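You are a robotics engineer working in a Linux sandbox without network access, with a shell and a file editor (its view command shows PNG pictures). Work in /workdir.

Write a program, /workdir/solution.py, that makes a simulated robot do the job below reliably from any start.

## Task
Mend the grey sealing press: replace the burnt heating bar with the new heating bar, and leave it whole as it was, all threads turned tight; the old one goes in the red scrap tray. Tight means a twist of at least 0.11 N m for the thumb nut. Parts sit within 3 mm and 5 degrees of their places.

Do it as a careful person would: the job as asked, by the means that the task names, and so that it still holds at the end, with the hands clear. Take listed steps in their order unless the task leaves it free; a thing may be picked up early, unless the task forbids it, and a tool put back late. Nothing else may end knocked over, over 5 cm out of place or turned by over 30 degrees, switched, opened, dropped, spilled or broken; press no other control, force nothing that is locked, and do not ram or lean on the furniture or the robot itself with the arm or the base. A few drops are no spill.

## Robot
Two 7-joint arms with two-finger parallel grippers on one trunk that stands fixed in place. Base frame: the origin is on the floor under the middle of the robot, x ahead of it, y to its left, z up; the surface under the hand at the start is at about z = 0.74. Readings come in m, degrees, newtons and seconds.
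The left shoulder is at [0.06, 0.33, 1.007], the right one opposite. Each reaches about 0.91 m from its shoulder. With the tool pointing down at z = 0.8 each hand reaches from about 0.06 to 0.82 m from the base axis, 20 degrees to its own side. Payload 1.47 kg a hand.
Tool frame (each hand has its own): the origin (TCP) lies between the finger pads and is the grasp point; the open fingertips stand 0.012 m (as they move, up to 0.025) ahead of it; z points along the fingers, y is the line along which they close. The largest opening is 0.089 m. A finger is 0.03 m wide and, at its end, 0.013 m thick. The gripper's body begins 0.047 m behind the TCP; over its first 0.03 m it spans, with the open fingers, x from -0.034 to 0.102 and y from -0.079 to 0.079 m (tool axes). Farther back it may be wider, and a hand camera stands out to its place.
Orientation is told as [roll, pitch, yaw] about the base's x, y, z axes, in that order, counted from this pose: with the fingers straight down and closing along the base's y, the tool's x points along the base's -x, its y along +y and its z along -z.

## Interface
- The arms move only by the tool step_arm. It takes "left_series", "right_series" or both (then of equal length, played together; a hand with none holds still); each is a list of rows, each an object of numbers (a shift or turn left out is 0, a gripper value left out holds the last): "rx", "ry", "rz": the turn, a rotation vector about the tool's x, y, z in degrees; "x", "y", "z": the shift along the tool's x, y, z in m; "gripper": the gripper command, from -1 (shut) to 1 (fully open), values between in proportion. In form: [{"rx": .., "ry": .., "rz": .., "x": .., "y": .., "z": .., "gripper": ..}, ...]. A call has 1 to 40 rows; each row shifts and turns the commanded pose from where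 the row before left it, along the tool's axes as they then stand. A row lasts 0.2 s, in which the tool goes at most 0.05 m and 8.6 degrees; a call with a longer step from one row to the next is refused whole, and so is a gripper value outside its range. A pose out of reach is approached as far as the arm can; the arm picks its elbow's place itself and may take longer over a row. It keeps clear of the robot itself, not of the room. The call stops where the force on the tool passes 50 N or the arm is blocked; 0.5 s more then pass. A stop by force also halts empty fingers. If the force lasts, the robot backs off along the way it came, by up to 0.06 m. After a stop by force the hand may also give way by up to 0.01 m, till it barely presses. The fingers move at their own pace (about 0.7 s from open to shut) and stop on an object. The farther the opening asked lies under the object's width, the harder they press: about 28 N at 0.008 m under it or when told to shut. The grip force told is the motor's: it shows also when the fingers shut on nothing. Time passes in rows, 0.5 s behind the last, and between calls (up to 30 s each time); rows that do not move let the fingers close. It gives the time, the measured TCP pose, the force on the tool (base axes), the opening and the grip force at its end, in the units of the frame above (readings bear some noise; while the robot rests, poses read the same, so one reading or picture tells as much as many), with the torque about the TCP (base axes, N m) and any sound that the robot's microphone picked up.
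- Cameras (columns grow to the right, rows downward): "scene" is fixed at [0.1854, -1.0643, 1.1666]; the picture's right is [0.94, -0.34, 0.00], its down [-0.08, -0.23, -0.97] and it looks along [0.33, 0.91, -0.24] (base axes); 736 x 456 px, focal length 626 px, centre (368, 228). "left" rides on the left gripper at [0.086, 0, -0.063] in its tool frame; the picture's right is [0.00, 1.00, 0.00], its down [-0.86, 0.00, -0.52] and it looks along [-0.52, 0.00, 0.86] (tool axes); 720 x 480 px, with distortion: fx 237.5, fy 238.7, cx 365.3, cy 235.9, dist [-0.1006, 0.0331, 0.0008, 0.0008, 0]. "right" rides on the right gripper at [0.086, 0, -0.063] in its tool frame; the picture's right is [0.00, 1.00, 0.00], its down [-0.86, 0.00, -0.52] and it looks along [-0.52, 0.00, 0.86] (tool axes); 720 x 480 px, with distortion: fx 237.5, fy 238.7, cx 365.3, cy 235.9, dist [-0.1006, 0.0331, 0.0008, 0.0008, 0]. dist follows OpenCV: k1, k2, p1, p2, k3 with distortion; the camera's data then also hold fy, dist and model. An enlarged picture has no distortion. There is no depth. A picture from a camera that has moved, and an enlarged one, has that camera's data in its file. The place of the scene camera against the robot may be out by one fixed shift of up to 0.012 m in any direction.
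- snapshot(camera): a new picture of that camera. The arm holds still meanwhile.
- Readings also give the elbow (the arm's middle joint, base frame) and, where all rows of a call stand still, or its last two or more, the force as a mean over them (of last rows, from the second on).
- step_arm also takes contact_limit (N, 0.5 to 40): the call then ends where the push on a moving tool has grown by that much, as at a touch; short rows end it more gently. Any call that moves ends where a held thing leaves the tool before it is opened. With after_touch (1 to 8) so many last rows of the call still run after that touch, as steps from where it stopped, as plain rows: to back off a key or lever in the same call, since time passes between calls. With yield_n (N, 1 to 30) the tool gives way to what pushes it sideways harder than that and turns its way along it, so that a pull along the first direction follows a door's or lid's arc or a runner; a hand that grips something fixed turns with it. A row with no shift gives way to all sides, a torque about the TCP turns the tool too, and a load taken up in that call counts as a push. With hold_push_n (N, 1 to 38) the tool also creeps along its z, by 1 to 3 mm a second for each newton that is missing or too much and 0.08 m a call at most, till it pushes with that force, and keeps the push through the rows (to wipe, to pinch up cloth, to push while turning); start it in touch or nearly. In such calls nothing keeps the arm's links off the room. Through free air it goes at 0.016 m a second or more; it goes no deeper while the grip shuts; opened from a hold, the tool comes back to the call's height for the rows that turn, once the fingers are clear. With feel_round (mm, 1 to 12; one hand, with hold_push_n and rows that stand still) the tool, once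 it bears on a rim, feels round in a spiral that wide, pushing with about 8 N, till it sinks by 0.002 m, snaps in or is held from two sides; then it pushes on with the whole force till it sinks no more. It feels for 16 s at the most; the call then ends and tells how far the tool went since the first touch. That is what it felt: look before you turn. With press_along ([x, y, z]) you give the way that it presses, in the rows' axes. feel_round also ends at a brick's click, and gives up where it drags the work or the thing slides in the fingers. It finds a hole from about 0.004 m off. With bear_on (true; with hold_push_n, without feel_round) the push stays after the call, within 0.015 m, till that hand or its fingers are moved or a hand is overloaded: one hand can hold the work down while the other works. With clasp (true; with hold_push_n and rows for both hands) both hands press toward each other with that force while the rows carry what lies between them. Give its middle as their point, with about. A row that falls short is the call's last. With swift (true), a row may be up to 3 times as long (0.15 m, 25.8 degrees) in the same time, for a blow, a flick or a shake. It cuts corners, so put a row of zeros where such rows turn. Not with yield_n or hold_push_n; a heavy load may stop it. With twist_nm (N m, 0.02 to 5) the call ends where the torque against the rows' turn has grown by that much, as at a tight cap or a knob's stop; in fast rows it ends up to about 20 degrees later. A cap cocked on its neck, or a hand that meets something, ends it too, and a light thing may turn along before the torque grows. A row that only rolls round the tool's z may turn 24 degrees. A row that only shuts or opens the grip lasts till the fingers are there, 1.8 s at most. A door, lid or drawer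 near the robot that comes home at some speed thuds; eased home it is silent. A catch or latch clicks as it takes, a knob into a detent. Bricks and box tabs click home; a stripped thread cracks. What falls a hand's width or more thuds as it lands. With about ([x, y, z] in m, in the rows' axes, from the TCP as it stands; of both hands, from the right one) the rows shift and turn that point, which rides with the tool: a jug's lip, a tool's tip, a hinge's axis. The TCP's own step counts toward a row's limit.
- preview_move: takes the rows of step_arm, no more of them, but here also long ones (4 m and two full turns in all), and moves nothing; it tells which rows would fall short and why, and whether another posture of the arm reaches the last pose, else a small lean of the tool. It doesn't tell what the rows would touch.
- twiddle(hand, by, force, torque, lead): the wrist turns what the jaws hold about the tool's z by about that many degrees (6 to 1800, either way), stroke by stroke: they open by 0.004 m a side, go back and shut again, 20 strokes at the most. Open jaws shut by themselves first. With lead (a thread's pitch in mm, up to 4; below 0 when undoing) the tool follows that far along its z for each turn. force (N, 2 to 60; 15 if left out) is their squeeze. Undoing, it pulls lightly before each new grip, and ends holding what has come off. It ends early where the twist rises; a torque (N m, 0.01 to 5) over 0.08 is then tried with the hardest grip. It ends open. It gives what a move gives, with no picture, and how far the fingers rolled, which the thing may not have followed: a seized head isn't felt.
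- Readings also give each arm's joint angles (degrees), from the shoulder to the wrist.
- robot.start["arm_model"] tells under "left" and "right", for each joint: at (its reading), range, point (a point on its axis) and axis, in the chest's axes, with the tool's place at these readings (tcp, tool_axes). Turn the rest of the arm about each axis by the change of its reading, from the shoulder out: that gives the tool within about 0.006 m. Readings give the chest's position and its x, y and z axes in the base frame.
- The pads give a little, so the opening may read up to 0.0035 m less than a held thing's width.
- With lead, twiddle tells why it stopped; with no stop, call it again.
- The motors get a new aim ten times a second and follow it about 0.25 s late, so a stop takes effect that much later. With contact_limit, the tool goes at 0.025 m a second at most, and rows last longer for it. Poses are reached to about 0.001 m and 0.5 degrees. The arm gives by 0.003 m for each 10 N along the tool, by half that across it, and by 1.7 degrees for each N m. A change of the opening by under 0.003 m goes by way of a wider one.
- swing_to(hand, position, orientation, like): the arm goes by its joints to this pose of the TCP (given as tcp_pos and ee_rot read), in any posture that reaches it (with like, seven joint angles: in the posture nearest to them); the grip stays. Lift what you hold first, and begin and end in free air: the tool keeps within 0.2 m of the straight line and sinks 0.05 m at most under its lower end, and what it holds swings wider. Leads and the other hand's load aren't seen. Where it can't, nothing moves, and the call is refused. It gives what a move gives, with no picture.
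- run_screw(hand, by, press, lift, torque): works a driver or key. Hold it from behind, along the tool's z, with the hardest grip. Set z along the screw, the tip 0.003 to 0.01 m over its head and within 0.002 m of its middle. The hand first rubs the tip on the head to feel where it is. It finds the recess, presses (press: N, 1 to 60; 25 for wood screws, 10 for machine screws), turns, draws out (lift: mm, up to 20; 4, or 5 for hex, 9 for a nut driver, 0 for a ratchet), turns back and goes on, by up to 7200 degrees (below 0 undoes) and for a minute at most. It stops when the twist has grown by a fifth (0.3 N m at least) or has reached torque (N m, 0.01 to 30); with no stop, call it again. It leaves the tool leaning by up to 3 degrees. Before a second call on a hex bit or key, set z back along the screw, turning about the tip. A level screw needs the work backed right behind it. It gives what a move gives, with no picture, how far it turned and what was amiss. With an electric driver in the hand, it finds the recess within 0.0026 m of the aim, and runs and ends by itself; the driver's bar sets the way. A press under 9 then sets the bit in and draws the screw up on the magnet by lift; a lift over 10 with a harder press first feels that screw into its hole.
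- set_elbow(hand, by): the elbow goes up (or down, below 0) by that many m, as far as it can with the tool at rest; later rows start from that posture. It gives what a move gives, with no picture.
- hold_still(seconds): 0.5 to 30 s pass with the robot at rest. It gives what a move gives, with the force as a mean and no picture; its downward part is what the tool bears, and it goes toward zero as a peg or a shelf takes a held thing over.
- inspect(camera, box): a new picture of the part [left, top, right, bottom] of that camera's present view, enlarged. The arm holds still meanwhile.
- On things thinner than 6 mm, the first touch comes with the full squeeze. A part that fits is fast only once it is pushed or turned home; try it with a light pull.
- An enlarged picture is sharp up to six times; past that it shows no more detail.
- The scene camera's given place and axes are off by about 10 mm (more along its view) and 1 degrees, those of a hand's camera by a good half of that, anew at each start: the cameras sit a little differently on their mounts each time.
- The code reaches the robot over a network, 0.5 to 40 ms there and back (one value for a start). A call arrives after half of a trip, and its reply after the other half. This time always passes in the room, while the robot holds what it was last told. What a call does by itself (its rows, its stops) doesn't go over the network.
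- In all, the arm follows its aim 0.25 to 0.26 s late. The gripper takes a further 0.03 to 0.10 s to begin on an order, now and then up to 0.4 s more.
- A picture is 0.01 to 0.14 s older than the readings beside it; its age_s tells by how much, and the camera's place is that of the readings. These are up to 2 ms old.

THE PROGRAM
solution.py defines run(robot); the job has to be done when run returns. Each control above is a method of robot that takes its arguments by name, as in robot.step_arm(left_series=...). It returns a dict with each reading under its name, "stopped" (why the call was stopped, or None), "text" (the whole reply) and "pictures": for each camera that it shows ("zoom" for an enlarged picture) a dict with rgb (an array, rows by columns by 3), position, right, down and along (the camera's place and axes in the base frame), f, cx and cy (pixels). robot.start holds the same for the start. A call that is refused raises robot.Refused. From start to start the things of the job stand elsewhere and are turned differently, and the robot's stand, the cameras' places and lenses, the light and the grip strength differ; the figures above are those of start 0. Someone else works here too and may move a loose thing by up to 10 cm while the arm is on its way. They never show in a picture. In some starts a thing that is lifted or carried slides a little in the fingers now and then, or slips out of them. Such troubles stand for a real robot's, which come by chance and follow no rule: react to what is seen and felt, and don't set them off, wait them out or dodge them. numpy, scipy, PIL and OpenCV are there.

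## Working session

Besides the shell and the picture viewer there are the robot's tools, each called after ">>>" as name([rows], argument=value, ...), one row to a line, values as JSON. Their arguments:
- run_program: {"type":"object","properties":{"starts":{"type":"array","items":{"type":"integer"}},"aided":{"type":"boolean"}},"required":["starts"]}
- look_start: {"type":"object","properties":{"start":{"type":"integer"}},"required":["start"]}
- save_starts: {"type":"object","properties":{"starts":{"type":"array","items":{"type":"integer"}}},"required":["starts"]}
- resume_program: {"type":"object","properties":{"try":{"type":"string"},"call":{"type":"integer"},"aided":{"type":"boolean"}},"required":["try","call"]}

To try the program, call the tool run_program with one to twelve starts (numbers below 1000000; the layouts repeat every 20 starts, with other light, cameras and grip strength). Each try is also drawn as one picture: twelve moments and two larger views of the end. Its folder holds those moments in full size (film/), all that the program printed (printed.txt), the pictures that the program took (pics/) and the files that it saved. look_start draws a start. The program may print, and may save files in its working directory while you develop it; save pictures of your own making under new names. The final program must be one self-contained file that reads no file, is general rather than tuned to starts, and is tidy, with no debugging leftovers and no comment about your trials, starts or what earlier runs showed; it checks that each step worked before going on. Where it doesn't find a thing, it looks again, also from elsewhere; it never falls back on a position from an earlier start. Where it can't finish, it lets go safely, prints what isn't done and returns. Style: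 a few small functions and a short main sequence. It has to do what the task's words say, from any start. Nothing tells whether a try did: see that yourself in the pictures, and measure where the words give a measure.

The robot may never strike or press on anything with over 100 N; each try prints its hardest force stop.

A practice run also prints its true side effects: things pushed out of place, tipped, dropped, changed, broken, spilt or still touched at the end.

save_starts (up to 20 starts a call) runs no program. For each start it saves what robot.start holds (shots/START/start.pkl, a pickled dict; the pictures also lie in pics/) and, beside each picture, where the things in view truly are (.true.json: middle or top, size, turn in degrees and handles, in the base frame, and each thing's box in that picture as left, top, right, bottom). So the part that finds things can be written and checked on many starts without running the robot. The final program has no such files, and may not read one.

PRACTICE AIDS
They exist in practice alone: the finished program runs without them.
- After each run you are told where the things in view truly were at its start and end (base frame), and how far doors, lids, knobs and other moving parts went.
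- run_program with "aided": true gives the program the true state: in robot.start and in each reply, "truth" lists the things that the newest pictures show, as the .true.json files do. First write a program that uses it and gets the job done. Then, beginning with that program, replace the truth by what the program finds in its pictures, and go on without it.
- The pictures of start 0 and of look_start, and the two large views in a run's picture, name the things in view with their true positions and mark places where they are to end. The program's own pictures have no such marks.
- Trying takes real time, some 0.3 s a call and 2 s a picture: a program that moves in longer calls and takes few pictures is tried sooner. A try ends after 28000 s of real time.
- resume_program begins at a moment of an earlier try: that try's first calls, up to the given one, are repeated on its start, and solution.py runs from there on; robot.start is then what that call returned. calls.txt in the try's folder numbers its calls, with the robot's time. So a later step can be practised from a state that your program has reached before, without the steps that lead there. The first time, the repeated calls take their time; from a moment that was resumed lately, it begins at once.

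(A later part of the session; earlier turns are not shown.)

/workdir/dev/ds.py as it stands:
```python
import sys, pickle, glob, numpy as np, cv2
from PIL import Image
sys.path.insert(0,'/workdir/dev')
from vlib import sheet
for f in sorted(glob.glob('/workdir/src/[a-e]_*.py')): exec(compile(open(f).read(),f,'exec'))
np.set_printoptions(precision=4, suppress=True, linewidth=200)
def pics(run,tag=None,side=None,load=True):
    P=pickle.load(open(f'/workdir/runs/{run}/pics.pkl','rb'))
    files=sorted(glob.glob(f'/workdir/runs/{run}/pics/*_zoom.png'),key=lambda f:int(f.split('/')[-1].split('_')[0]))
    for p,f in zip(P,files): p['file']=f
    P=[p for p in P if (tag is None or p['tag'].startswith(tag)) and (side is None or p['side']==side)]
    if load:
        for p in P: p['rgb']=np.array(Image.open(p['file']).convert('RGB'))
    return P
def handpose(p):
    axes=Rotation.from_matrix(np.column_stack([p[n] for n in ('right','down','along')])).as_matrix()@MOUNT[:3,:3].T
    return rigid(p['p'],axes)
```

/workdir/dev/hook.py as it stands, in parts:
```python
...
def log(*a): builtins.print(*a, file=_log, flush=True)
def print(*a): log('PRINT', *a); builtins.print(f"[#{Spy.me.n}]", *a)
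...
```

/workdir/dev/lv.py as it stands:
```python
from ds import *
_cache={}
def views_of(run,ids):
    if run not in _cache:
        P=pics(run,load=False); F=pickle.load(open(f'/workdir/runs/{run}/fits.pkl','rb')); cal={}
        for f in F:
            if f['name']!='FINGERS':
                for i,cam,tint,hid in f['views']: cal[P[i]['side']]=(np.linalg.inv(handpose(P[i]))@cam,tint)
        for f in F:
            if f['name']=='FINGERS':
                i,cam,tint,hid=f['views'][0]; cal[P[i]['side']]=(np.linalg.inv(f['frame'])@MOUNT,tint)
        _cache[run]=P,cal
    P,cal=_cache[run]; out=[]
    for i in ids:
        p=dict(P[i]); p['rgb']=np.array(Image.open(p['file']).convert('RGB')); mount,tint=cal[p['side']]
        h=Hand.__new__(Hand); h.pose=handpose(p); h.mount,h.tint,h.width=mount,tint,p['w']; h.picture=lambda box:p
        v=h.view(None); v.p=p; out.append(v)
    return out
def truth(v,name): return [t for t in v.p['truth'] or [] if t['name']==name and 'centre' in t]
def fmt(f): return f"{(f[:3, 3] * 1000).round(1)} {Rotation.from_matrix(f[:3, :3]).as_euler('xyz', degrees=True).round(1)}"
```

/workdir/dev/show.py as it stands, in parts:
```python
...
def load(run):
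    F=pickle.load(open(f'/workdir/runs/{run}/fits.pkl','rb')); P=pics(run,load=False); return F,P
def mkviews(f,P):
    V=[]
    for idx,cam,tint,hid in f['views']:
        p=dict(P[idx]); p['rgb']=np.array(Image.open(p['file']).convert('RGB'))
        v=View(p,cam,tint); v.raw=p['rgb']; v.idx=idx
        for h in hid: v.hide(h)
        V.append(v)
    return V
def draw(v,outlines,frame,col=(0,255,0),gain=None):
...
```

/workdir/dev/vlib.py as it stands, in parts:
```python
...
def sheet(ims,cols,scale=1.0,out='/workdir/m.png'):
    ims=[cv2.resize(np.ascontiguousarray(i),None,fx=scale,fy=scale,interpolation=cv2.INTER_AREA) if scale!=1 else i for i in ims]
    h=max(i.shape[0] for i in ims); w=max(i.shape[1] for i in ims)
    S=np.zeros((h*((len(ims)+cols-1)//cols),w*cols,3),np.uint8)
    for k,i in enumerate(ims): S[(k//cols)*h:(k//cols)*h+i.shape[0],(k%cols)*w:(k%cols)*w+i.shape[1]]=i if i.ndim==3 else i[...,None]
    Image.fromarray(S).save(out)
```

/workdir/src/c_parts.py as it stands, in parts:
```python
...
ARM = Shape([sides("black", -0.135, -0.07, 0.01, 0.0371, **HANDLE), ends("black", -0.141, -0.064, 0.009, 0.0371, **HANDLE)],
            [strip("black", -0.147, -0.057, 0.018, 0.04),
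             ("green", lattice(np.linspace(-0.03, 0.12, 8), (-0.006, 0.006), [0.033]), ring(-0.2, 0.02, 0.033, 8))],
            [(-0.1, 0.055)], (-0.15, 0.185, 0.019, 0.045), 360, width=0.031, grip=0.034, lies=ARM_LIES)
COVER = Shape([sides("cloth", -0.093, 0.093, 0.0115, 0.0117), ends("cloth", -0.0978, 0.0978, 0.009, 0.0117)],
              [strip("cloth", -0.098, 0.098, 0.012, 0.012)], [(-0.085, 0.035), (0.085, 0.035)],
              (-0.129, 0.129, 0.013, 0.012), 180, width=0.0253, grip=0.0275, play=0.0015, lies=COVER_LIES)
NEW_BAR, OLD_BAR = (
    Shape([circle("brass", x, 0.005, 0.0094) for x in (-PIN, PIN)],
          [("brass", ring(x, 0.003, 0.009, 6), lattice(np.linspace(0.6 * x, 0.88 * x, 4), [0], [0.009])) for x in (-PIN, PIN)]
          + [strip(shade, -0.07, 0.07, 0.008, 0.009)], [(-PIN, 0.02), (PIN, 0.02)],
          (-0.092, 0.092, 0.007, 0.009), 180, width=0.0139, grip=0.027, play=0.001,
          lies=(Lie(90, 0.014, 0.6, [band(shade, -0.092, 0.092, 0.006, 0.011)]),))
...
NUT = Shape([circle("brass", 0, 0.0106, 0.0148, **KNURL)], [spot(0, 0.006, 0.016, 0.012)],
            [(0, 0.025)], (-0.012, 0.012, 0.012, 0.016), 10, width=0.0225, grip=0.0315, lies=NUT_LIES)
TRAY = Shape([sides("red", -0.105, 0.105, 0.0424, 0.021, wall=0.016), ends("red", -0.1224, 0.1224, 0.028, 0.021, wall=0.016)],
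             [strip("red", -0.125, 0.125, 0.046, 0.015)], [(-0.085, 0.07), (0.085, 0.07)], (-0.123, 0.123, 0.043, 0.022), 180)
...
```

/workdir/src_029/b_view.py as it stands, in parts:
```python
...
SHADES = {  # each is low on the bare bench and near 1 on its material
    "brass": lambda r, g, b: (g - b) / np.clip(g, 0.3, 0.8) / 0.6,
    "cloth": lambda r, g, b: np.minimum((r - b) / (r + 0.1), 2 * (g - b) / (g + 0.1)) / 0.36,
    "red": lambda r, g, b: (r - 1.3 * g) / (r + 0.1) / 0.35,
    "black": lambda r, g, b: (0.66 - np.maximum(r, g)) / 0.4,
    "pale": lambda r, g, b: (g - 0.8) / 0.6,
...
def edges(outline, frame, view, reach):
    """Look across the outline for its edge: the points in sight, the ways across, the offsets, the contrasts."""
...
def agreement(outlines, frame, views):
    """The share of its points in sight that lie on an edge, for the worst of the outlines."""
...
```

```bash
cd /workdir; cat > dev/st1.py <<'EOF'
import re,glob,collections,numpy as np,ast
H=dict(ARM=0.023,COVER=0.006,NEW_BAR=0.0045,OLD_BAR=0.0045,NUT=0.008,TRAY=0.011)
res=collections.defaultdict(list); hand=collections.defaultdict(list)
for f in sorted(glob.glob('runs/02[4-9]_*/log.txt')+glob.glob('runs/03*/log.txt')):
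    for l in open(f):
        m=re.match(r'FIT (\d+) (\w+) (\w+) \[(.*?)\] \[(.*?)\] moved \[(.*?)\] agree (\[.*?\]) (\[.*\])$',l)
        if not m: continue
        i,name,kind=m.group(1,2,3)
        if name not in H: 
            if name in('PINS','NUTS'): res[name,'?'].append((min(ast.literal_eval(m.group(7))),f[5:17],i))
            continue
        p=np.array(m.group(4).split(),float)/1000; r=np.array(m.group(5).split(),float); mv=np.array(m.group(6).split(),float); ag=min(ast.literal_eval(m.group(7))); tr=ast.literal_eval(m.group(8))
        if not tr: continue
        off=np.array([0.0145*np.cos(np.radians(r[2])),0.0145*np.sin(np.radians(r[2])),0]) if name=='ARM' else 0
        t=min(tr if name!='ARM' else tr[-1:],key=lambda t:np.linalg.norm(np.array(t[0])-p))
        e=p+off+[0,0,H[name]]-t[0]
        if kind=='hand': hand[name].append((f[5:17],i,mv,ag,(e*1000).round(1))); continue
        good=np.linalg.norm(e)<0.006 and t[2]<20
        res[name,good].append((ag,f[5:17],i,(e*1000).round(0),t[2]))
for k in sorted(res,key=str):
    v=sorted(res[k],key=lambda x:x[0],reverse=k[1] is False)
    print(k,len(v)); 
    print('   ',' '.join('%.2f'%x[0] for x in v[:40]))
    for x in v[:4]: print('      ',*x)
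for k,v in hand.items():
    print(k,len(v))
    for x in v:
        if np.abs(x[2]).max()>1.2 or x[3]<0.7: print('   ',*x)
EOF
python dev/st1.py
```

```text
('ARM', True) 598
    0.60 0.60 0.61 0.62 0.76 0.76 0.77 0.77 0.77 0.77 0.77 0.77 0.77 0.77 0.77 0.77 0.77 0.77 0.77 0.77 0.77 0.77 0.77 0.77 0.77 0.77 0.77 0.77 0.77 0.77 0.77 0.77 0.78 0.78 0.78 0.78 0.78 0.78 0.78 0.78
       0.6 028_start215 71 [ 1. -1.  0.] 0
       0.6 028_start215 72 [ 0. -1.  1.] 0
       0.61 028_start215 75 [ 1. -1. -0.] 0
       0.62 028_start215 6 [ 1. -1.  0.] 0
('ARM', np.False_) 525
    0.00 0.00 0.00 0.00 0.00 0.00 0.00 0.00 0.00 0.00 0.00 0.00 0.00 0.00 0.00 0.00 0.00 0.00 0.00 0.00 0.00 0.00 0.00 0.00 0.00 0.00 0.00 0.00 0.00 0.00 0.00 0.00 0.00 0.00 0.00 0.00 0.00 0.00 0.00 0.00
       0.0 024_start123 18 [ 9. 17.  2.] 90
       0.0 024_start123 19 [ 11. -25. -13.] 90
       0.0 029_start222 125 [-34.  43.  69.] 90
       0.0 029_start222 126 [-33.  43.  69.] 90
('COVER', True) 640
    0.30 0.33 0.59 0.65 0.69 0.69 0.73 0.78 0.78 0.97 1.00 1.00 1.00 1.00 1.00 1.00 1.00 1.00 1.00 1.00 1.00 1.00 1.00 1.00 1.00 1.00 1.00 1.00 1.00 1.00 1.00 1.00 1.00 1.00 1.00 1.00 1.00 1.00 1.00 1.00
       0.3 024_start130 69 [-5.  1.  1.] 0
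       0.33 024_start130 70 [-5.  0.  0.] 0
       0.59 024_start129 41 [ 0. -2.  5.] 0
       0.65 024_start129 40 [ 0. -1.  5.] 0
('COVER', np.False_) 96
    0.00 0.00 0.00 0.00 0.00 0.00 0.00 0.00 0.00 0.00 0.00 0.00 0.00 0.00 0.00 0.00 0.00 0.00 0.00 0.00 0.01 0.01 0.02 0.02 0.02 0.03 0.03 0.03 0.04 0.04 0.04 0.05 0.06 0.06 0.07 0.07 0.07 0.07 0.08 0.08
       0.0 024_start130 78 [  0. -41.   0.] 0
       0.0 024_start130 97 [ 0. 22. -1.] 0
       0.0 024_start130 98 [-0. 22.  0.] 0
       0.0 024_start130 133 [ 0. 10. -1.] 0
('NEW_BAR', True) 418
    0.12 0.12 0.91 0.91 0.92 0.92 0.94 0.94 0.94 0.94 0.94 0.94 0.95 0.95 0.95 0.95 0.95 0.95 0.95 0.95 0.95 0.95 0.95 0.95 0.95 0.95 0.95 0.95 0.95 0.95 0.95 0.95 0.95 0.95 0.95 0.95 0.95 0.95 0.95 0.95
       0.12 030_start221 190 [-3. -1.  0.] 0
       0.12 030_start221 191 [-3. -2.  0.] 0
       0.91 029_start224 75 [-0. -1.  0.] 0
       0.91 029_start224 76 [-0. -1.  0.] 0
('NEW_BAR', np.False_) 160
    0.00 0.00 0.00 0.00 0.00 0.00 0.00 0.00 0.00 0.00 0.00 0.00 0.00 0.00 0.00 0.00 0.00 0.00 0.00 0.00 0.00 0.00 0.00 0.00 0.00 0.00 0.00 0.00 0.00 0.00 0.00 0.00 0.00 0.00 0.00 0.00 0.00 0.00 0.00 0.00
       0.0 029_start220 48 [-49.  19.  -1.] 12
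       0.0 029_start220 49 [-58.   6.   4.] 12
       0.0 029_start220 62 [-51.  15.   2.] 12
       0.0 029_start220 63 [-55.   6.   3.] 12
('NUT', True) 758
    0.14 0.73 0.78 0.78 0.78 0.80 0.80 0.80 0.81 0.81 0.81 0.81 0.81 0.81 0.81 0.81 0.81 0.81 0.81 0.81 0.81 0.81 0.81 0.81 0.81 0.81 0.81 0.81 0.83 0.83 0.83 0.83 0.83 0.83 0.83 0.83 0.83 0.83 0.83 0.83
       0.14 029_start220 129 [-1.  5. -0.] 0
       0.73 024_start129 35 [-0.  1.  0.] 0
       0.78 024_start129 34 [-0.  1. -1.] 0
       0.78 029_start220 130 [ 0. -1.  0.] 0
('NUT', np.False_) 62
    0.00 0.00 0.00 0.00 0.00 0.00 0.00 0.00 0.00 0.00 0.00 0.00 0.00 0.00 0.00 0.00 0.00 0.02 0.03 0.05 0.05 0.05 0.06 0.08 0.09 0.09 0.11 0.12 0.14 0.16 0.16 0.16 0.17 0.17 0.19 0.19 0.39 0.39 0.42 0.42
       0.0 024_start121 65 [-54. -30.   0.] 0
       0.0 024_start121 66 [-54. -30.   0.] 0
       0.0 024_start125 57 [-46. 170.  80.] 180
       0.0 024_start125 71 [-186.  186.  -55.] 0
('NUTS', '?') 340
    0.00 0.00 0.00 0.00 0.00 0.00 0.00 0.00 0.00 0.00 0.00 0.00 0.00 0.00 0.00 0.00 0.00 0.00 0.00 0.00 0.00 0.00 0.00 0.00 0.00 0.00 0.00 0.00 0.00 0.00 0.00 0.00 0.00 0.00 0.00 0.00 0.00 0.00 0.00 0.00
       0.0 024_start125 90
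       0.0 024_start125 91
       0.0 024_start125 98
       0.0 024_start125 104
('OLD_BAR', True) 218
    0.89 0.89 0.91 1.00 1.00 1.00 1.00 1.00 1.00 1.00 1.00 1.00 1.00 1.00 1.00 1.00 1.00 1.00 1.00 1.00 1.00 1.00 1.00 1.00 1.00 1.00 1.00 1.00 1.00 1.00 1.00 1.00 1.00 1.00 1.00 1.00 1.00 1.00 1.00 1.00
       0.89 029_start224 52 [-0. -0.  0.] 0
       0.89 030_start227 84 [-1.  0.  0.] 0
       0.91 030_start227 83 [-1.  0.  0.] 0
       1.0 024_start120 22 [-0.  0. -0.] 0
('OLD_BAR', np.False_) 1
    0.23
       0.23 024_start120 28 [-8.  1. 62.] 0
('PINS', '?') 112
    1.00 1.00 1.00 1.00 1.00 1.00 1.00 1.00 1.00 1.00 1.00 1.00 1.00 1.00 1.00 1.00 1.00 1.00 1.00 1.00 1.00 1.00 1.00 1.00 1.00 1.00 1.00 1.00 1.00 1.00 1.00 1.00 1.00 1.00 1.00 1.00 1.00 1.00 1.00 1.00
       1.0 024_start121 32
       1.0 024_start121 33
       1.0 024_start123 55
       1.0 024_start123 56
('TRAY', True) 128
    0.85 0.86 0.88 0.88 0.90 0.90 0.91 0.91 0.91 0.91 0.91 0.91 0.91 0.91 0.92 0.92 0.92 0.92 0.92 0.92 0.92 0.93 0.93 0.93 0.93 0.94 0.94 0.94 0.94 0.94 0.94 0.94 0.95 0.95 0.95 0.95 0.95 0.95 0.95 0.95
       0.85 030_start228 44 [-0. -0.  0.] 0
       0.86 030_start228 45 [-0. -0.  0.] 0
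       0.88 030_start227 33 [-0. -0.  0.] 0
       0.88 030_start227 34 [-0. -1.  0.] 0
('TRAY', np.False_) 1
    0.01
       0.01 030_start228 43 [-27.  12.  -2.] 0
NEW_BAR 29
    024_start130 40 [ 0.4  0.1 -6.9] 0.0 [-0.2  0.4 -6.4]
    029_start232 66 [ 0.  -0.1 -0.9] 0.0 [ 0.3  0.2 -0.6]
COVER 36
    028_start216 47 [-0.2  0.  -3.4] 1.0 [-0.4  0.   0.1]
    028_start219 47 [-0.1  0.  -7.4] 1.0 [ 0.4 -0.3 -0.9]
    029_start223 94 [-0.4 -0.  -3.5] 1.0 [ 0.2 -0.3 -0.4]
    030_start223 74 [ 0.1 -0.  -1.8] 1.0 [ 0.5 -0.1 -0.1]
    030_start227 113 [-0.8 -0.1  1.5] 0.61 [ 0.  -6.5 -8.1]
    030_start228 110 [1.2 1.1 4.7] 0.55 [-1.   1.4  5.7]
    030_start228 117 [1.1 0.6 4.5] 0.59 [-0.8  0.9  3.8]
    030_start228 124 [1.1 0.6 4.3] 0.62 [-1.2  0.6  4.1]
    030_start228 131 [0.6 0.5 3.5] 0.76 [-0.3  0.2  2.9]
    030_start228 138 [0.9 0.5 3.4] 0.76 [-0.5  0.8  3.3]
    030_start228 145 [0.9 0.7 4.6] 0.5 [-1.4  0.9  4.3]
    030_start228 152 [0.4 0.5 3. ] 0.76 [-1.1  1.1  2.5]
    030_start228 159 [0.8 0.5 3.7] 0.76 [-0.8  1.2  2.8]
NUT 54
    028_start217 75 [-0.1  0.  -1.8] 1.0 [-0.2  0.4 -0.6]
    029_start228 84 [-0.1  0.1 -2.5] 1.0 [-0.3  0.3 -0.1]
    029_start232 103 [-0.  -0.  -3.4] 1.0 [-0.4  0.4  0.1]
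ARM 27
    028_start209 85 [  0.1  -0.1 -10.7] 1.0 [ 0.5 -1.   2.1]
    029_start223 163 [-0.5  0.1 -5.7] 0.62 [ 0.2 -0.2 -1.2]
    029_start223 169 [-0.9 -0.  -2.5] 1.0 [ 0.3 -0.4  2.9]
    030_start223 135 [-2.2 -0.5  3.5] 1.0 [ 0.1 -3.   4.4]
    030_start223 143 [-0.2  0.  -3.6] 1.0 [-0.3 -0.7  2. ]
```

```bash
cd /workdir; sed -i 's/good=np.linalg.norm(e)<0.006 and t\[2\]<20/good=bool(np.linalg.norm(e)<0.006 and t[2]<20)/; s/for x in v\[:4\]/for x in v[:(10 if k[1] is False else 0)]/' dev/st1.py; python dev/st1.py | grep -A11 "False" | grep -v True | cut -c1-200; grep -h "FIT.* ARM loose" runs/02[789]*/log.txt runs/03*/log.txt | grep -o "agree \[[^]]*\]" | sort | uniq -c | sort -k1,1nr | head -30; grep "FIT.* ARM " runs/028_start215/log.txt | cut -c1-150; cat dev/show.py
```

```text
('ARM', False) 525
    0.97 0.91 0.79 0.72 0.71 0.71 0.71 0.71 0.71 0.71 0.70 0.70 0.70 0.70 0.69 0.69 0.69 0.69 0.67 0.67 0.67 0.66 0.66 0.65 0.61 0.61 0.60 0.60 0.60 0.60 0.58 0.57 0.57 0.55 0.55 0.55 0.53 0.53 0.53 0
       0.97 029_start224 123 [  0.   2. -11.] 13
       0.91 029_start224 120 [  2.   3. -14.] 13
       0.79 029_start227 75 [ -3.   8. -12.] 62
       0.72 029_start229 32 [-4. -2. -1.] 34
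       0.71 029_start229 23 [-5. -2. -1.] 33
       0.71 029_start229 25 [-5. -2. -2.] 33
       0.71 029_start229 27 [-5. -2. -2.] 33
       0.71 029_start229 28 [-5. -2. -1.] 33
       0.71 029_start229 31 [-5. -2. -2.] 34
       0.71 030_start228 41 [4. 2. 3.] 29
--
('COVER', False) 96
    0.77 0.73 0.65 0.64 0.64 0.64 0.64 0.63 0.63 0.63 0.63 0.62 0.62 0.61 0.60 0.60 0.59 0.59 0.59 0.59 0.59 0.58 0.58 0.57 0.57 0.57 0.53 0.50 0.50 0.49 0.45 0.43 0.38 0.29 0.24 0.22 0.19 0.18 0.18 0
       0.77 030_start227 109 [  4.  -4. -12.] 167
       0.73 030_start227 112 [  3.  -3. -10.] 167
       0.65 029_start223 84 [-1. -1. -3.] 30
       0.64 029_start223 81 [-1. -1. -2.] 30
       0.64 030_start229 83 [ 3. -4. -7.] 180
       0.64 030_start229 86 [ 3. -4. -7.] 180
       0.64 030_start229 90 [ 3. -4. -7.] 180
       0.63 030_start227 114 [ 4.  0. -8.] 180
       0.63 030_start227 115 [ 4.  0. -8.] 180
       0.63 030_start229 87 [ 3. -4. -7.] 180
--
('NEW_BAR', False) 160
    0.44 0.44 0.44 0.42 0.42 0.41 0.39 0.39 0.39 0.39 0.39 0.39 0.39 0.38 0.36 0.36 0.36 0.34 0.34 0.34 0.31 0.31 0.30 0.30 0.30 0.27 0.25 0.25 0.23 0.23 0.22 0.22 0.22 0.22 0.22 0.22 0.22 0.22 0.22 0
       0.44 028_start205 33 [-6.  3.  0.] 0
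       0.44 029_start221 94 [-57.   7.  -2.] 62
       0.44 029_start221 95 [-57.   7.  -2.] 62
       0.42 028_start205 32 [-6.  2.  0.] 0
       0.42 029_start221 75 [ -84. -150.   -4.] 62
       0.41 029_start221 74 [ -83. -150.   -3.] 62
       0.39 028_start205 35 [12. 22. -9.] 0
       0.39 029_start220 67 [-37.   4. -19.] 12
       0.39 029_start220 68 [-37.   4. -20.] 12
       0.39 029_start221 56 [-57.   8.  -2.] 62
--
('NUT', False) 62
    0.91 0.91 0.91 0.91 0.88 0.86 0.83 0.81 0.66 0.62 0.62 0.61 0.61 0.61 0.59 0.59 0.56 0.53 0.52 0.52 0.47 0.43 0.42 0.42 0.39 0.39 0.19 0.19 0.17 0.17 0.16 0.16 0.16 0.14 0.12 0.11 0.09 0.09 0.08 0
       0.91 030_start227 45 [-0.  1. -4.] 180
       0.91 030_start227 46 [-0.  1. -4.] 180
       0.91 030_start227 55 [-0.  1. -3.] 180
       0.91 030_start227 56 [-0.  1. -3.] 180
       0.88 028_start218 27 [ 1. -0. -4.] 180
       0.86 028_start218 20 [ 1. -0. -4.] 180
       0.83 024_start129 12 [ 0. -1. -4.] 180
       0.81 024_start129 19 [-0. -0. -2.] 180
       0.66 024_start129 24 [-2.  1. -3.] 90
       0.62 030_start227 62 [ 3. -0. -4.] 90
--
('OLD_BAR', False) 1
    0.23
       0.23 024_start120 28 [-8.  1. 62.] 0
    0.89 0.89 0.91 1.00 1.00 1.00 1.00 1.00 1.00 1.00 1.00 1.00 1.00 1.00 1.00 1.00 1.00 1.00 1.00 1.00 1.00 1.00 1.00 1.00 1.00 1.00 1.00 1.00 1.00 1.00 1.00 1.00 1.00 1.00 1.00 1.00 1.00 1.00 1.00 1
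('PINS', '?') 112
    1.00 1.00 1.00 1.00 1.00 1.00 1.00 1.00 1.00 1.00 1.00 1.00 1.00 1.00 1.00 1.00 1.00 1.00 1.00 1.00 1.00 1.00 1.00 1.00 1.00 1.00 1.00 1.00 1.00 1.00 1.00 1.00 1.00 1.00 1.00 1.00 1.00 1.00 1.00 1
('TRAY', False) 1
    0.01
       0.01 030_start228 43 [-27.  12.  -2.] 0
    0.85 0.86 0.88 0.88 0.90 0.90 0.91 0.91 0.91 0.91 0.91 0.91 0.91 0.91 0.92 0.92 0.92 0.92 0.92 0.92 0.92 0.93 0.93 0.93 0.93 0.94 0.94 0.94 0.94 0.94 0.94 0.94 0.95 0.95 0.95 0.95 0.95 0.95 0.95 0
NEW_BAR 29
    024_start130 40 [ 0.4  0.1 -6.9] 0.0 [-0.2  0.4 -6.4]
    029_start232 66 [ 0.  -0.1 -0.9] 0.0 [ 0.3  0.2 -0.6]
COVER 36
    028_start216 47 [-0.2  0.  -3.4] 1.0 [-0.4  0.   0.1]
    028_start219 47 [-0.1  0.  -7.4] 1.0 [ 0.4 -0.3 -0.9]
    029_start223 94 [-0.4 -0.  -3.5] 1.0 [ 0.2 -0.3 -0.4]
     31 agree [0.97, 1.0]
     29 agree [0.95, 1.0]
     29 agree [0.96, 1.0]
     25 agree [0.98, 1.0]
     24 agree [0.93, 1.0]
     21 agree [1.0, 1.0]
     20 agree [0.99, 1.0]
     14 agree [0.92, 1.0]
     14 agree [0.94, 1.0]
     12 agree [0.77, 1.0]
     11 agree [0.29, 0.0]
      8 agree [0.28, 0.0]
      8 agree [0.78, 1.0]
      7 agree [0.23, 0.0]
      7 agree [0.27, 0.0]
      7 agree [0.54, 0.08]
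      7 agree [0.9, 1.0]
      6 agree [0.79, 1.0]
      6 agree [0.8, 1.0]
      5 agree [0.25, 0.0]
      5 agree [0.26, 0.0]
      5 agree [0.3, 0.0]
      5 agree [0.49, 0.0]
      5 agree [0.49, 0.36]
      5 agree [0.5, 0.1]
      5 agree [0.54, 0.1]
      5 agree [0.72, 0.0]
      4 agree [0.24, 0.0]
      4 agree [0.33, 0.0]
      4 agree [0.34, 0.0]
FIT 4 ARM loose [536.6  49.3 803.5] [-0.2  0.4 81.8] moved [ 1.   1.7 -0.5] agree [0.99, 1.0] [([0.536, 0.05, 0.798], -98.0, 0), ([0.538, 0.065, 0.827
FIT 5 ARM flat [536.4  49.6 804. ] [-0.   0.  81.9] moved [0.2 0.2 0. ] agree [0.99, 1.0] [([0.536, 0.05, 0.798], -98.0, 0), ([0.538, 0.065, 0.827], -
FIT 6 ARM loose [438.9 101.7 739.1] [-0.3  0.4 95.2] moved [-0.4 -0.9 -0.9] agree [0.62, 1.0] [([0.536, 0.05, 0.798], -98.0, 0), ([0.437, 0.117, 0.762
FIT 71 ARM loose [439.3 101.7 739.3] [-0.7  0.4 95.1] moved [-0.  -0.4  0.2] agree [0.6, 1.0] [([0.536, 0.05, 0.798], -98.0, 0), ([0.437, 0.117, 0.762
FIT 72 ARM flat [438.7 101.8 740. ] [-0.   0.  95.2] moved [0.2 0.5 0. ] agree [0.6, 1.0] [([0.536, 0.05, 0.798], -98.0, 0), ([0.437, 0.117, 0.762], -
FIT 75 ARM loose [438.9 101.2 738.6] [-0.   0.8 95.1] moved [-0.7 -0.1 -1.4] agree [0.61, 1.0] [([0.536, 0.05, 0.798], -98.0, 0), ([0.437, 0.117, 0.76
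FIT 76 ARM hand [535.5  51.2 839.3] [-0.2 -0.1 81.7] moved [0.2 0.1 0.3] agree [1.0, 0.88] [([0.536, 0.05, 0.798], -98.0, 0), ([0.538, 0.066, 0.863], 
FIT 77 ARM loose [535.2  49.8 803.8] [ 0.3  0.  81.8] moved [ 0.5  0.4 -0.2] agree [0.97, 1.0] [([0.536, 0.05, 0.798], -98.0, 0), ([0.538, 0.065, 0.82
FIT 78 ARM flat [535.4  49.8 804. ] [ 0.  -0.  81.8] moved [-0.  -0.2 -0. ] agree [0.97, 1.0] [([0.536, 0.05, 0.798], -98.0, 0), ([0.538, 0.065, 0.827
from ds import *
def load(run):
    F=pickle.load(open(f'/workdir/runs/{run}/fits.pkl','rb')); P=pics(run,load=False); return F,P
def mkviews(f,P):
    V=[]
    for idx,cam,tint,hid in f['views']:
        p=dict(P[idx]); p['rgb']=np.array(Image.open(p['file']).convert('RGB'))
        v=View(p,cam,tint); v.raw=p['rgb']; v.idx=idx
        for h in hid: v.hide(h)
        V.append(v)
    return V
def draw(v,outlines,frame,col=(0,255,0),gain=None):
    im=np.clip(v.rgb*140,0,255).astype(np.uint8).copy()
    im[v.clear<0.5]=(im[v.clear<0.5]*0.6+np.array([0,0,60])).astype(np.uint8)
    for o in outlines:
        pts=carried(frame,o.points); tg=o.tangents@frame[:3,:3].T
        facing=np.sum(np.cross(tg,frame[:3,2])*(v.eye-pts),axis=1)>0
        pts=pts-np.outer(facing*o.wall,frame[:3,2])
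        for q in v.pixels(pts): 
            if np.all(np.abs(q)<5000): cv2.circle(im,(int(round(q[0])),int(round(q[1]))),2,col,-1)
    return im
if __name__=='__main__':
    ims=[]
    for a in sys.argv[1:]:
        run,ids=a.split(':'); F,P=load(run)
        for i in ids.split(','):
            f=F[int(i)]; V=mkviews(f,P); sh=globals()[f['name']]
            for v in V: ims.append(draw(v,sh.outlines if hasattr(sh,'outlines') else sh,f['frame']))
    sheet(ims,3 if len(ims)>4 else 2,0.7)
```

```bash
cd /workdir/dev; ls ../runs/028_start215/pics 2>/dev/null | head -2; python show.py 030_start228:110 030_start227:113 030_start226:$(grep "FIT.*ARM loose \[700.7" ../runs/030_start226/log.txt | cut -d' ' -f2)
```

```text
(no output)
```

View /workdir/m.png

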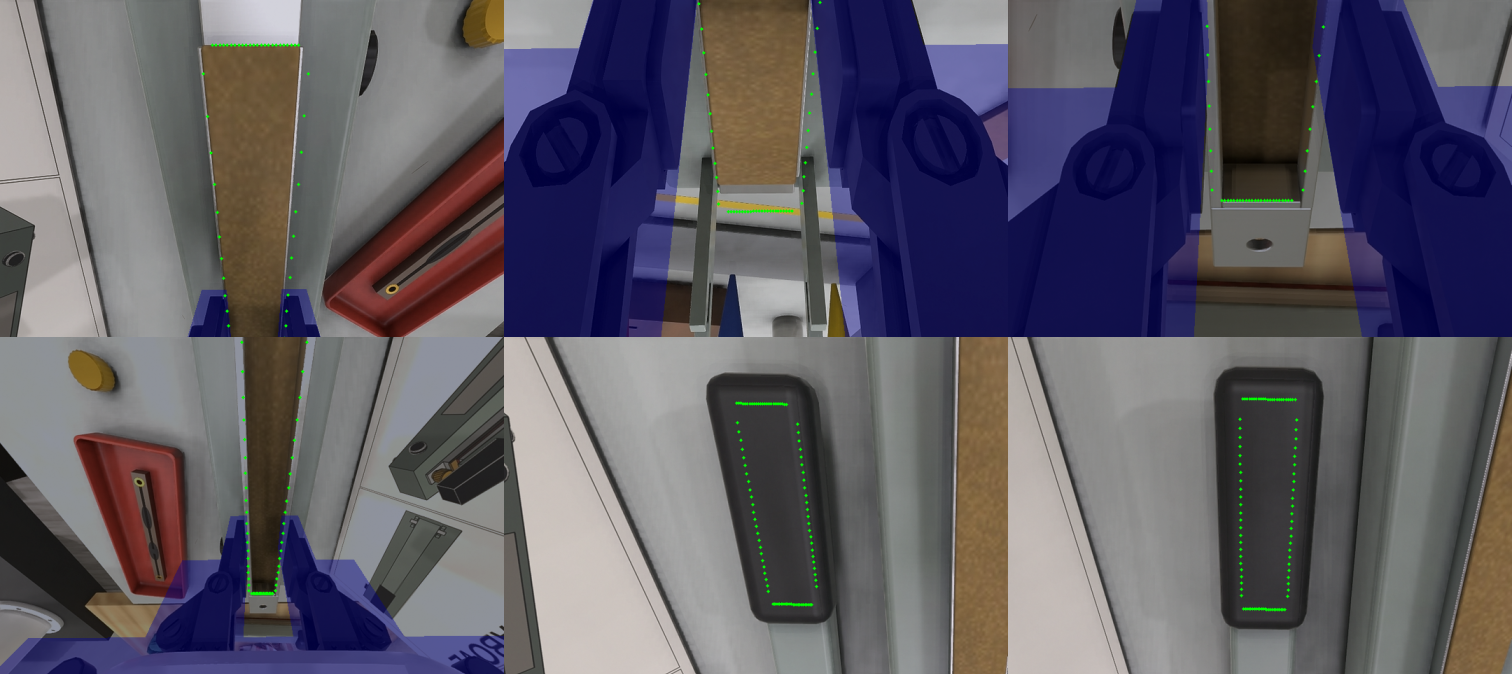

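```bash
cd /workdir/dev; cat > t10.py <<'EOF'
from show import *
from lv import fmt
F,P=load('030_start228'); f=F[110]; V=mkviews(f,P)
print(fmt(f['start']),[agreement([o],f['start'],V) for o in COVER.outlines])
for reach in (0.005,0.002):
  for v in V:
    for o in COVER.outlines:
        p,a,off,c=edges(o,f['start'],v,reach); print(reach,len(p),(off*1000).round(1),c.round(2))
ims=[draw(v,COVER.outlines,f['start']) for v in V]
for v in V:
    s=np.clip(SHADES['cloth'](*np.moveaxis(v.rgb,-1,0)),0,1); ims.append(np.repeat((s*255).astype(np.uint8)[...,None],3,2))
sheet(ims,2,0.9)
EOF
python t10.py
```

```text
[603.4  55.5 812. ] [ -0.1   0.1 105. ] [np.float64(1.0), np.float64(1.0)]
0.005 18 [-0.4 -0.4 -0.4 -0.4 -0.4 -0.1 -0.2 -0.1 -0.1 -0.1 -0.3 -0.2 -0.3 -0.3 -0.4 -0.4 -0.4 -0.4] [0.98 0.97 0.96 0.97 0.92 0.89 0.9  0.92 0.93 0.98 0.99 1.   0.99 1.   1.   1.   1.   1.  ]
0.005 24 [-0.4 -0.4 -0.4 -0.4 -0.4 -0.4 -0.4 -0.4 -0.4 -0.4 -0.4 -0.4 -0.4 -0.4 -0.4 -0.4 -0.4 -0.4 -0.4 -0.4 -0.4 -0.4 -0.4 -0.4] [1. 1. 1. 1. 1. 1. 1. 1. 1. 1. 1. 1. 1. 1. 1. 1. 1. 1. 1. 1. 1. 1. 1. 1.]
0.005 11 [-0.1 -0.1 -0.1 -0.1 -0.1 -0.2 -0.1 -0.1 -0.1 -0.1 -0.1] [0.91 0.92 0.91 0.9  0.84 0.99 0.99 0.95 0.97 0.96 0.98]
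0.005 24 [ 4.4  4.4  4.4  4.6  4.6  4.6  4.7  4.8  4.8  4.8  4.9  4.9  4.9  4.9 -0.9 -0.8 -0.8 -0.8 -0.8 -0.8 -0.8 -0.8 -0.8 -0.9] [0.99 1.   1.   0.99 0.98 1.   1.   0.99 1.   1.   1.   0.98 0.97 0.92 0.89 0.91 0.89 0.9  0.89 0.88 0.89 0.9  0.9  0.89]
0.002 18 [-0.4 -0.4 -0.3 -0.4 -0.4 -0.3 -0.3 -0.2 -0.2 -0.2 -0.3 -0.2 -0.3 -0.3 -0.3 -0.3 -0.3 -0.3] [0.98 0.95 0.92 0.96 0.86 0.7  0.76 0.69 0.66 0.85 0.85 0.89 0.9  0.91 0.97 0.97 0.97 0.99]
0.002 24 [-0.4 -0.4 -0.4 -0.4 -0.4 -0.4 -0.4 -0.4 -0.4 -0.4 -0.4 -0.4 -0.4 -0.4 -0.4 -0.4 -0.4 -0.4 -0.4 -0.4 -0.4 -0.4 -0.4 -0.4] [0.99 0.99 1.   0.99 0.99 1.   1.   1.   1.   1.   1.   1.   1.   1.   1.   1.   1.   1.   1.   0.99 1.   1.   0.99 1.  ]
0.002 17 [-0.3 -0.3 -0.3 -0.2 -0.2 -0.2 -0.2 -0.2 -0.2 -0.2 -0.2 -0.2 -0.2 -0.2 -0.2 -0.2 -0.2] [0.86 0.8  0.79 0.81 0.78 0.78 0.76 0.77 0.88 0.86 0.83 0.82 0.81 0.87 0.86 0.89 0.89]
0.002 24 [-0.8 -0.8 -0.8 -0.8 -0.8 -0.8 -0.8 -0.8 -0.8 -0.8 -0.8 -0.8 -0.8 -0.8 -0.8 -0.8 -0.8 -0.8 -0.8 -0.8 -0.8 -0.8 -0.8 -0.8] [0.82 0.8  0.81 0.82 0.84 0.82 0.82 0.8  0.81 0.79 0.8  0.79 0.81 0.79 0.79 0.78 0.78 0.78 0.77 0.76 0.77 0.77 0.78 0.8 ]
```

View /workdir/m.png

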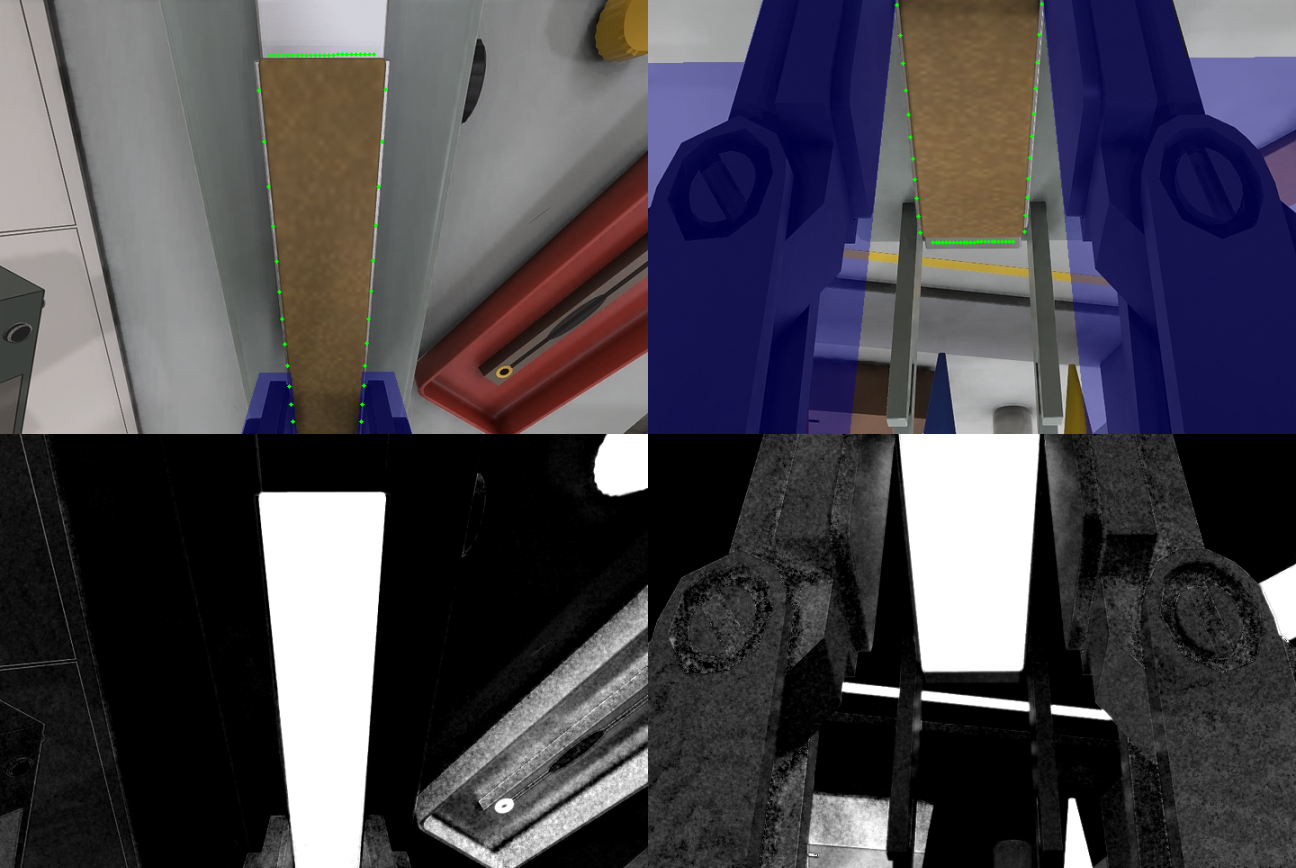

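```bash
cd /workdir; sed -e 's/ag=min(ast.literal_eval(m.group(7)))/al=ast.literal_eval(m.group(7)); ag=np.mean(al)/; s/(e\*1000).round(0),t\[2\]))/(e*1000).round(0),t[2],al,round(p[2],3)))/; s/(10 if k\[1\] is False else 0)/((36 if k[0]=="ARM" else 6) if k[1] is False else 3)/' dev/st1.py > dev/st2.py; python dev/st2.py | grep -v "^    0\|^    1" | sed '/^NEW_BAR/,$d' | cut -c1-120; grep -h "FIT.* NUTS " runs/02[789]*/log.txt runs/03*/log.txt | grep -o "agree \[[^]]*\]" | sort | uniq -c | sort -k3,3 | head -12
```

```text
('ARM', False) 525
       0.985 029_start224 123 [  0.   2. -11.] 13 [0.97, 1.0] 0.746
       0.9550000000000001 029_start224 120 [  2.   3. -14.] 13 [0.91, 1.0] 0.743
       0.86 029_start229 32 [-4. -2. -1.] 34 [1.0, 0.72] 0.74
       0.855 029_start229 23 [-5. -2. -1.] 33 [1.0, 0.71] 0.74
       0.855 029_start229 25 [-5. -2. -2.] 33 [1.0, 0.71] 0.739
       0.855 029_start229 27 [-5. -2. -2.] 33 [1.0, 0.71] 0.739
       0.855 029_start229 28 [-5. -2. -1.] 33 [1.0, 0.71] 0.74
       0.855 029_start229 31 [-5. -2. -2.] 34 [1.0, 0.71] 0.739
       0.85 029_start229 24 [-5. -2. -1.] 33 [1.0, 0.7] 0.74
       0.85 029_start229 29 [-5. -2. -2.] 34 [1.0, 0.7] 0.739
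       0.835 029_start229 30 [-4. -2. -1.] 34 [0.98, 0.69] 0.74
       0.81 029_start227 75 [ -3.   8. -12.] 62 [0.83, 0.79] 0.726
       0.79 029_start229 26 [-3. -1. -1.] 33 [0.88, 0.7] 0.74
       0.76 030_start223 107 [-7. -3. -0.] 52 [0.92, 0.6] 0.739
       0.735 030_start228 41 [4. 2. 3.] 29 [0.76, 0.71] 0.75
       0.725 030_start223 110 [-9. -4.  3.] 52 [0.75, 0.7] 0.742
       0.7150000000000001 030_start228 40 [6. 2. 3.] 35 [0.76, 0.67] 0.751
       0.71 029_start223 127 [-10.  -4.   0.] 62 [0.75, 0.67] 0.738
       0.71 029_start223 130 [-11.  -4.   1.] 62 [0.73, 0.69] 0.739
       0.7050000000000001 030_start227 27 [ -0.   2. -11.] 178 [0.9, 0.51] 0.725
       0.7050000000000001 030_start227 28 [ -0.   2. -11.] 178 [0.9, 0.51] 0.725
       0.695 029_start223 136 [-11.  -4.   2.] 62 [0.7, 0.69] 0.74
       0.695 029_start223 154 [-10.  -4.   1.] 62 [0.7, 0.69] 0.738
       0.685 029_start223 142 [-10.  -4.   2.] 62 [0.71, 0.66] 0.74
       0.6799999999999999 029_start223 148 [-10.  -4.   2.] 62 [0.7, 0.66] 0.74
       0.675 029_start223 133 [-11.  -5.   0.] 62 [0.7, 0.65] 0.738
       0.675 029_start227 9 [ 7. -1. -6.] 34 [0.75, 0.6] 0.743
       0.67 029_start223 145 [-10.  -4.   1.] 62 [0.67, 0.67] 0.739
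       0.665 029_start227 8 [ 7. -1. -6.] 34 [0.75, 0.58] 0.743
       0.6499999999999999 029_start223 139 [-10.  -5.   1.] 62 [0.69, 0.61] 0.739
       0.645 029_start227 47 [ 5.  0. -1.] 66 [0.51, 0.78] 0.738
       0.64 030_start223 120 [-9. -5.  0.] 62 [0.52, 0.76] 0.738
       0.625 024_start123 17 [ 9.  7. -0.] 61 [0.64, 0.61] 0.738
       0.615 030_start227 19 [  1.  -0. -20.] 180 [0.72, 0.51] 0.73
       0.615 030_start227 20 [  1.  -0. -20.] 180 [0.72, 0.51] 0.73
       0.615 030_start228 31 [6. 1. 6.] 35 [0.77, 0.46] 0.754
('ARM', True) 598
       0.8 028_start215 71 [ 1. -1.  0.] 0 [0.6, 1.0] 0.739
       0.8 028_start215 72 [ 0. -1.  1.] 0 [0.6, 1.0] 0.74
       0.8049999999999999 028_start215 75 [ 1. -1. -0.] 0 [0.61, 1.0] 0.739
('COVER', False) 96
       0.835 030_start227 112 [  3.  -3. -10.] 167 [0.73, 0.94] 0.746
       0.815 030_start227 109 [  4.  -4. -12.] 167 [0.77, 0.86] 0.744
       0.8 030_start229 83 [ 3. -4. -7.] 180 [0.64, 0.96] 0.785
       0.8 030_start229 86 [ 3. -4. -7.] 180 [0.64, 0.96] 0.785
       0.8 030_start229 90 [ 3. -4. -7.] 180 [0.64, 0.96] 0.786
       0.7949999999999999 030_start227 114 [ 4.  0. -8.] 180 [0.63, 0.96] 0.732
('COVER', True) 640
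       0.555 024_start130 69 [-5.  1.  1.] 0 [0.3, 0.81] 0.741
       0.575 024_start130 70 [-5.  0.  0.] 0 [0.33, 0.82] 0.74
       0.735 024_start129 41 [ 0. -2.  5.] 0 [0.59, 0.88] 0.797
('NEW_BAR', False) 160
       0.71 029_start221 75 [ -84. -150.   -4.] 62 [1.0, 0.42] 0.74
       0.705 028_start205 33 [-6.  3.  0.] 0 [0.97, 0.44] 0.752
       0.705 029_start221 74 [ -83. -150.   -3.] 62 [1.0, 0.41] 0.74
       0.695 028_start205 32 [-6.  2.  0.] 0 [0.97, 0.42] 0.752
       0.685 029_start220 68 [-37.   4. -20.] 12 [0.39, 0.98] 0.74
       0.67 029_start220 66 [-37.   7. -20.] 12 [0.34, 1.0] 0.74
('NEW_BAR', True) 418
       0.56 030_start221 190 [-3. -1.  0.] 0 [0.12, 1.0] 0.74
       0.56 030_start221 191 [-3. -2.  0.] 0 [0.12, 1.0] 0.74
       0.945 028_start205 43 [0. 0. 0.] 0 [0.95, 0.94] 0.752
('NUT', False) 62
       0.91 030_start227 45 [-0.  1. -4.] 180 [0.91] 0.736
       0.91 030_start227 46 [-0.  1. -4.] 180 [0.91] 0.736
       0.91 030_start227 55 [-0.  1. -3.] 180 [0.91] 0.737
       0.91 030_start227 56 [-0.  1. -3.] 180 [0.91] 0.737
       0.88 028_start218 27 [ 1. -0. -4.] 180 [0.88] 0.788
       0.86 028_start218 20 [ 1. -0. -4.] 180 [0.86] 0.788
('NUT', True) 758
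       0.14 029_start220 129 [-1.  5. -0.] 0 [0.14] 0.74
       0.73 024_start129 35 [-0.  1.  0.] 0 [0.73] 0.74
       0.78 024_start129 34 [-0.  1. -1.] 0 [0.78] 0.739
('NUTS', '?') 340
       0.0 024_start125 90
       0.0 024_start125 91
       0.0 024_start125 98
('OLD_BAR', False) 1
       0.23 024_start120 28 [-8.  1. 62.] 0 [0.23, 0.23] 0.802
('OLD_BAR', True) 218
       0.9450000000000001 029_start224 52 [-0. -0.  0.] 0 [1.0, 0.89] 0.792
       0.9450000000000001 030_start227 84 [-1.  0.  0.] 0 [1.0, 0.89] 0.744
       0.9550000000000001 030_start227 83 [-1.  0.  0.] 0 [1.0, 0.91] 0.744
('PINS', '?') 112
       1.0 024_start121 32
       1.0 024_start121 33
       1.0 024_start123 55
('TRAY', False) 1
       0.10500000000000001 030_start228 43 [-27.  12.  -2.] 0 [0.01, 0.2] 0.738
('TRAY', True) 128
       0.925 030_start228 44 [-0. -0.  0.] 0 [0.85, 1.0] 0.74
       0.9299999999999999 030_start228 45 [-0. -0.  0.] 0 [0.86, 1.0] 0.74
       0.94 030_start227 33 [-0. -0.  0.] 0 [0.88, 1.0] 0.74
      2 agree [0.83, 0.97]
      2 agree [0.84, 0.97]
      1 agree [0.86, 0.91]
      1 agree [0.86, 0.92]
      2 agree [0.89, 0.91]
      2 agree [0.89, 0.97]
      2 agree [0.94, 0.94]
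      2 agree [0.94, 0.97]
      4 agree [0.94, 0.92]
      1 agree [0.95, 0.94]
      1 agree [0.95, 0.95]
      2 agree [0.95, 0.91]
```

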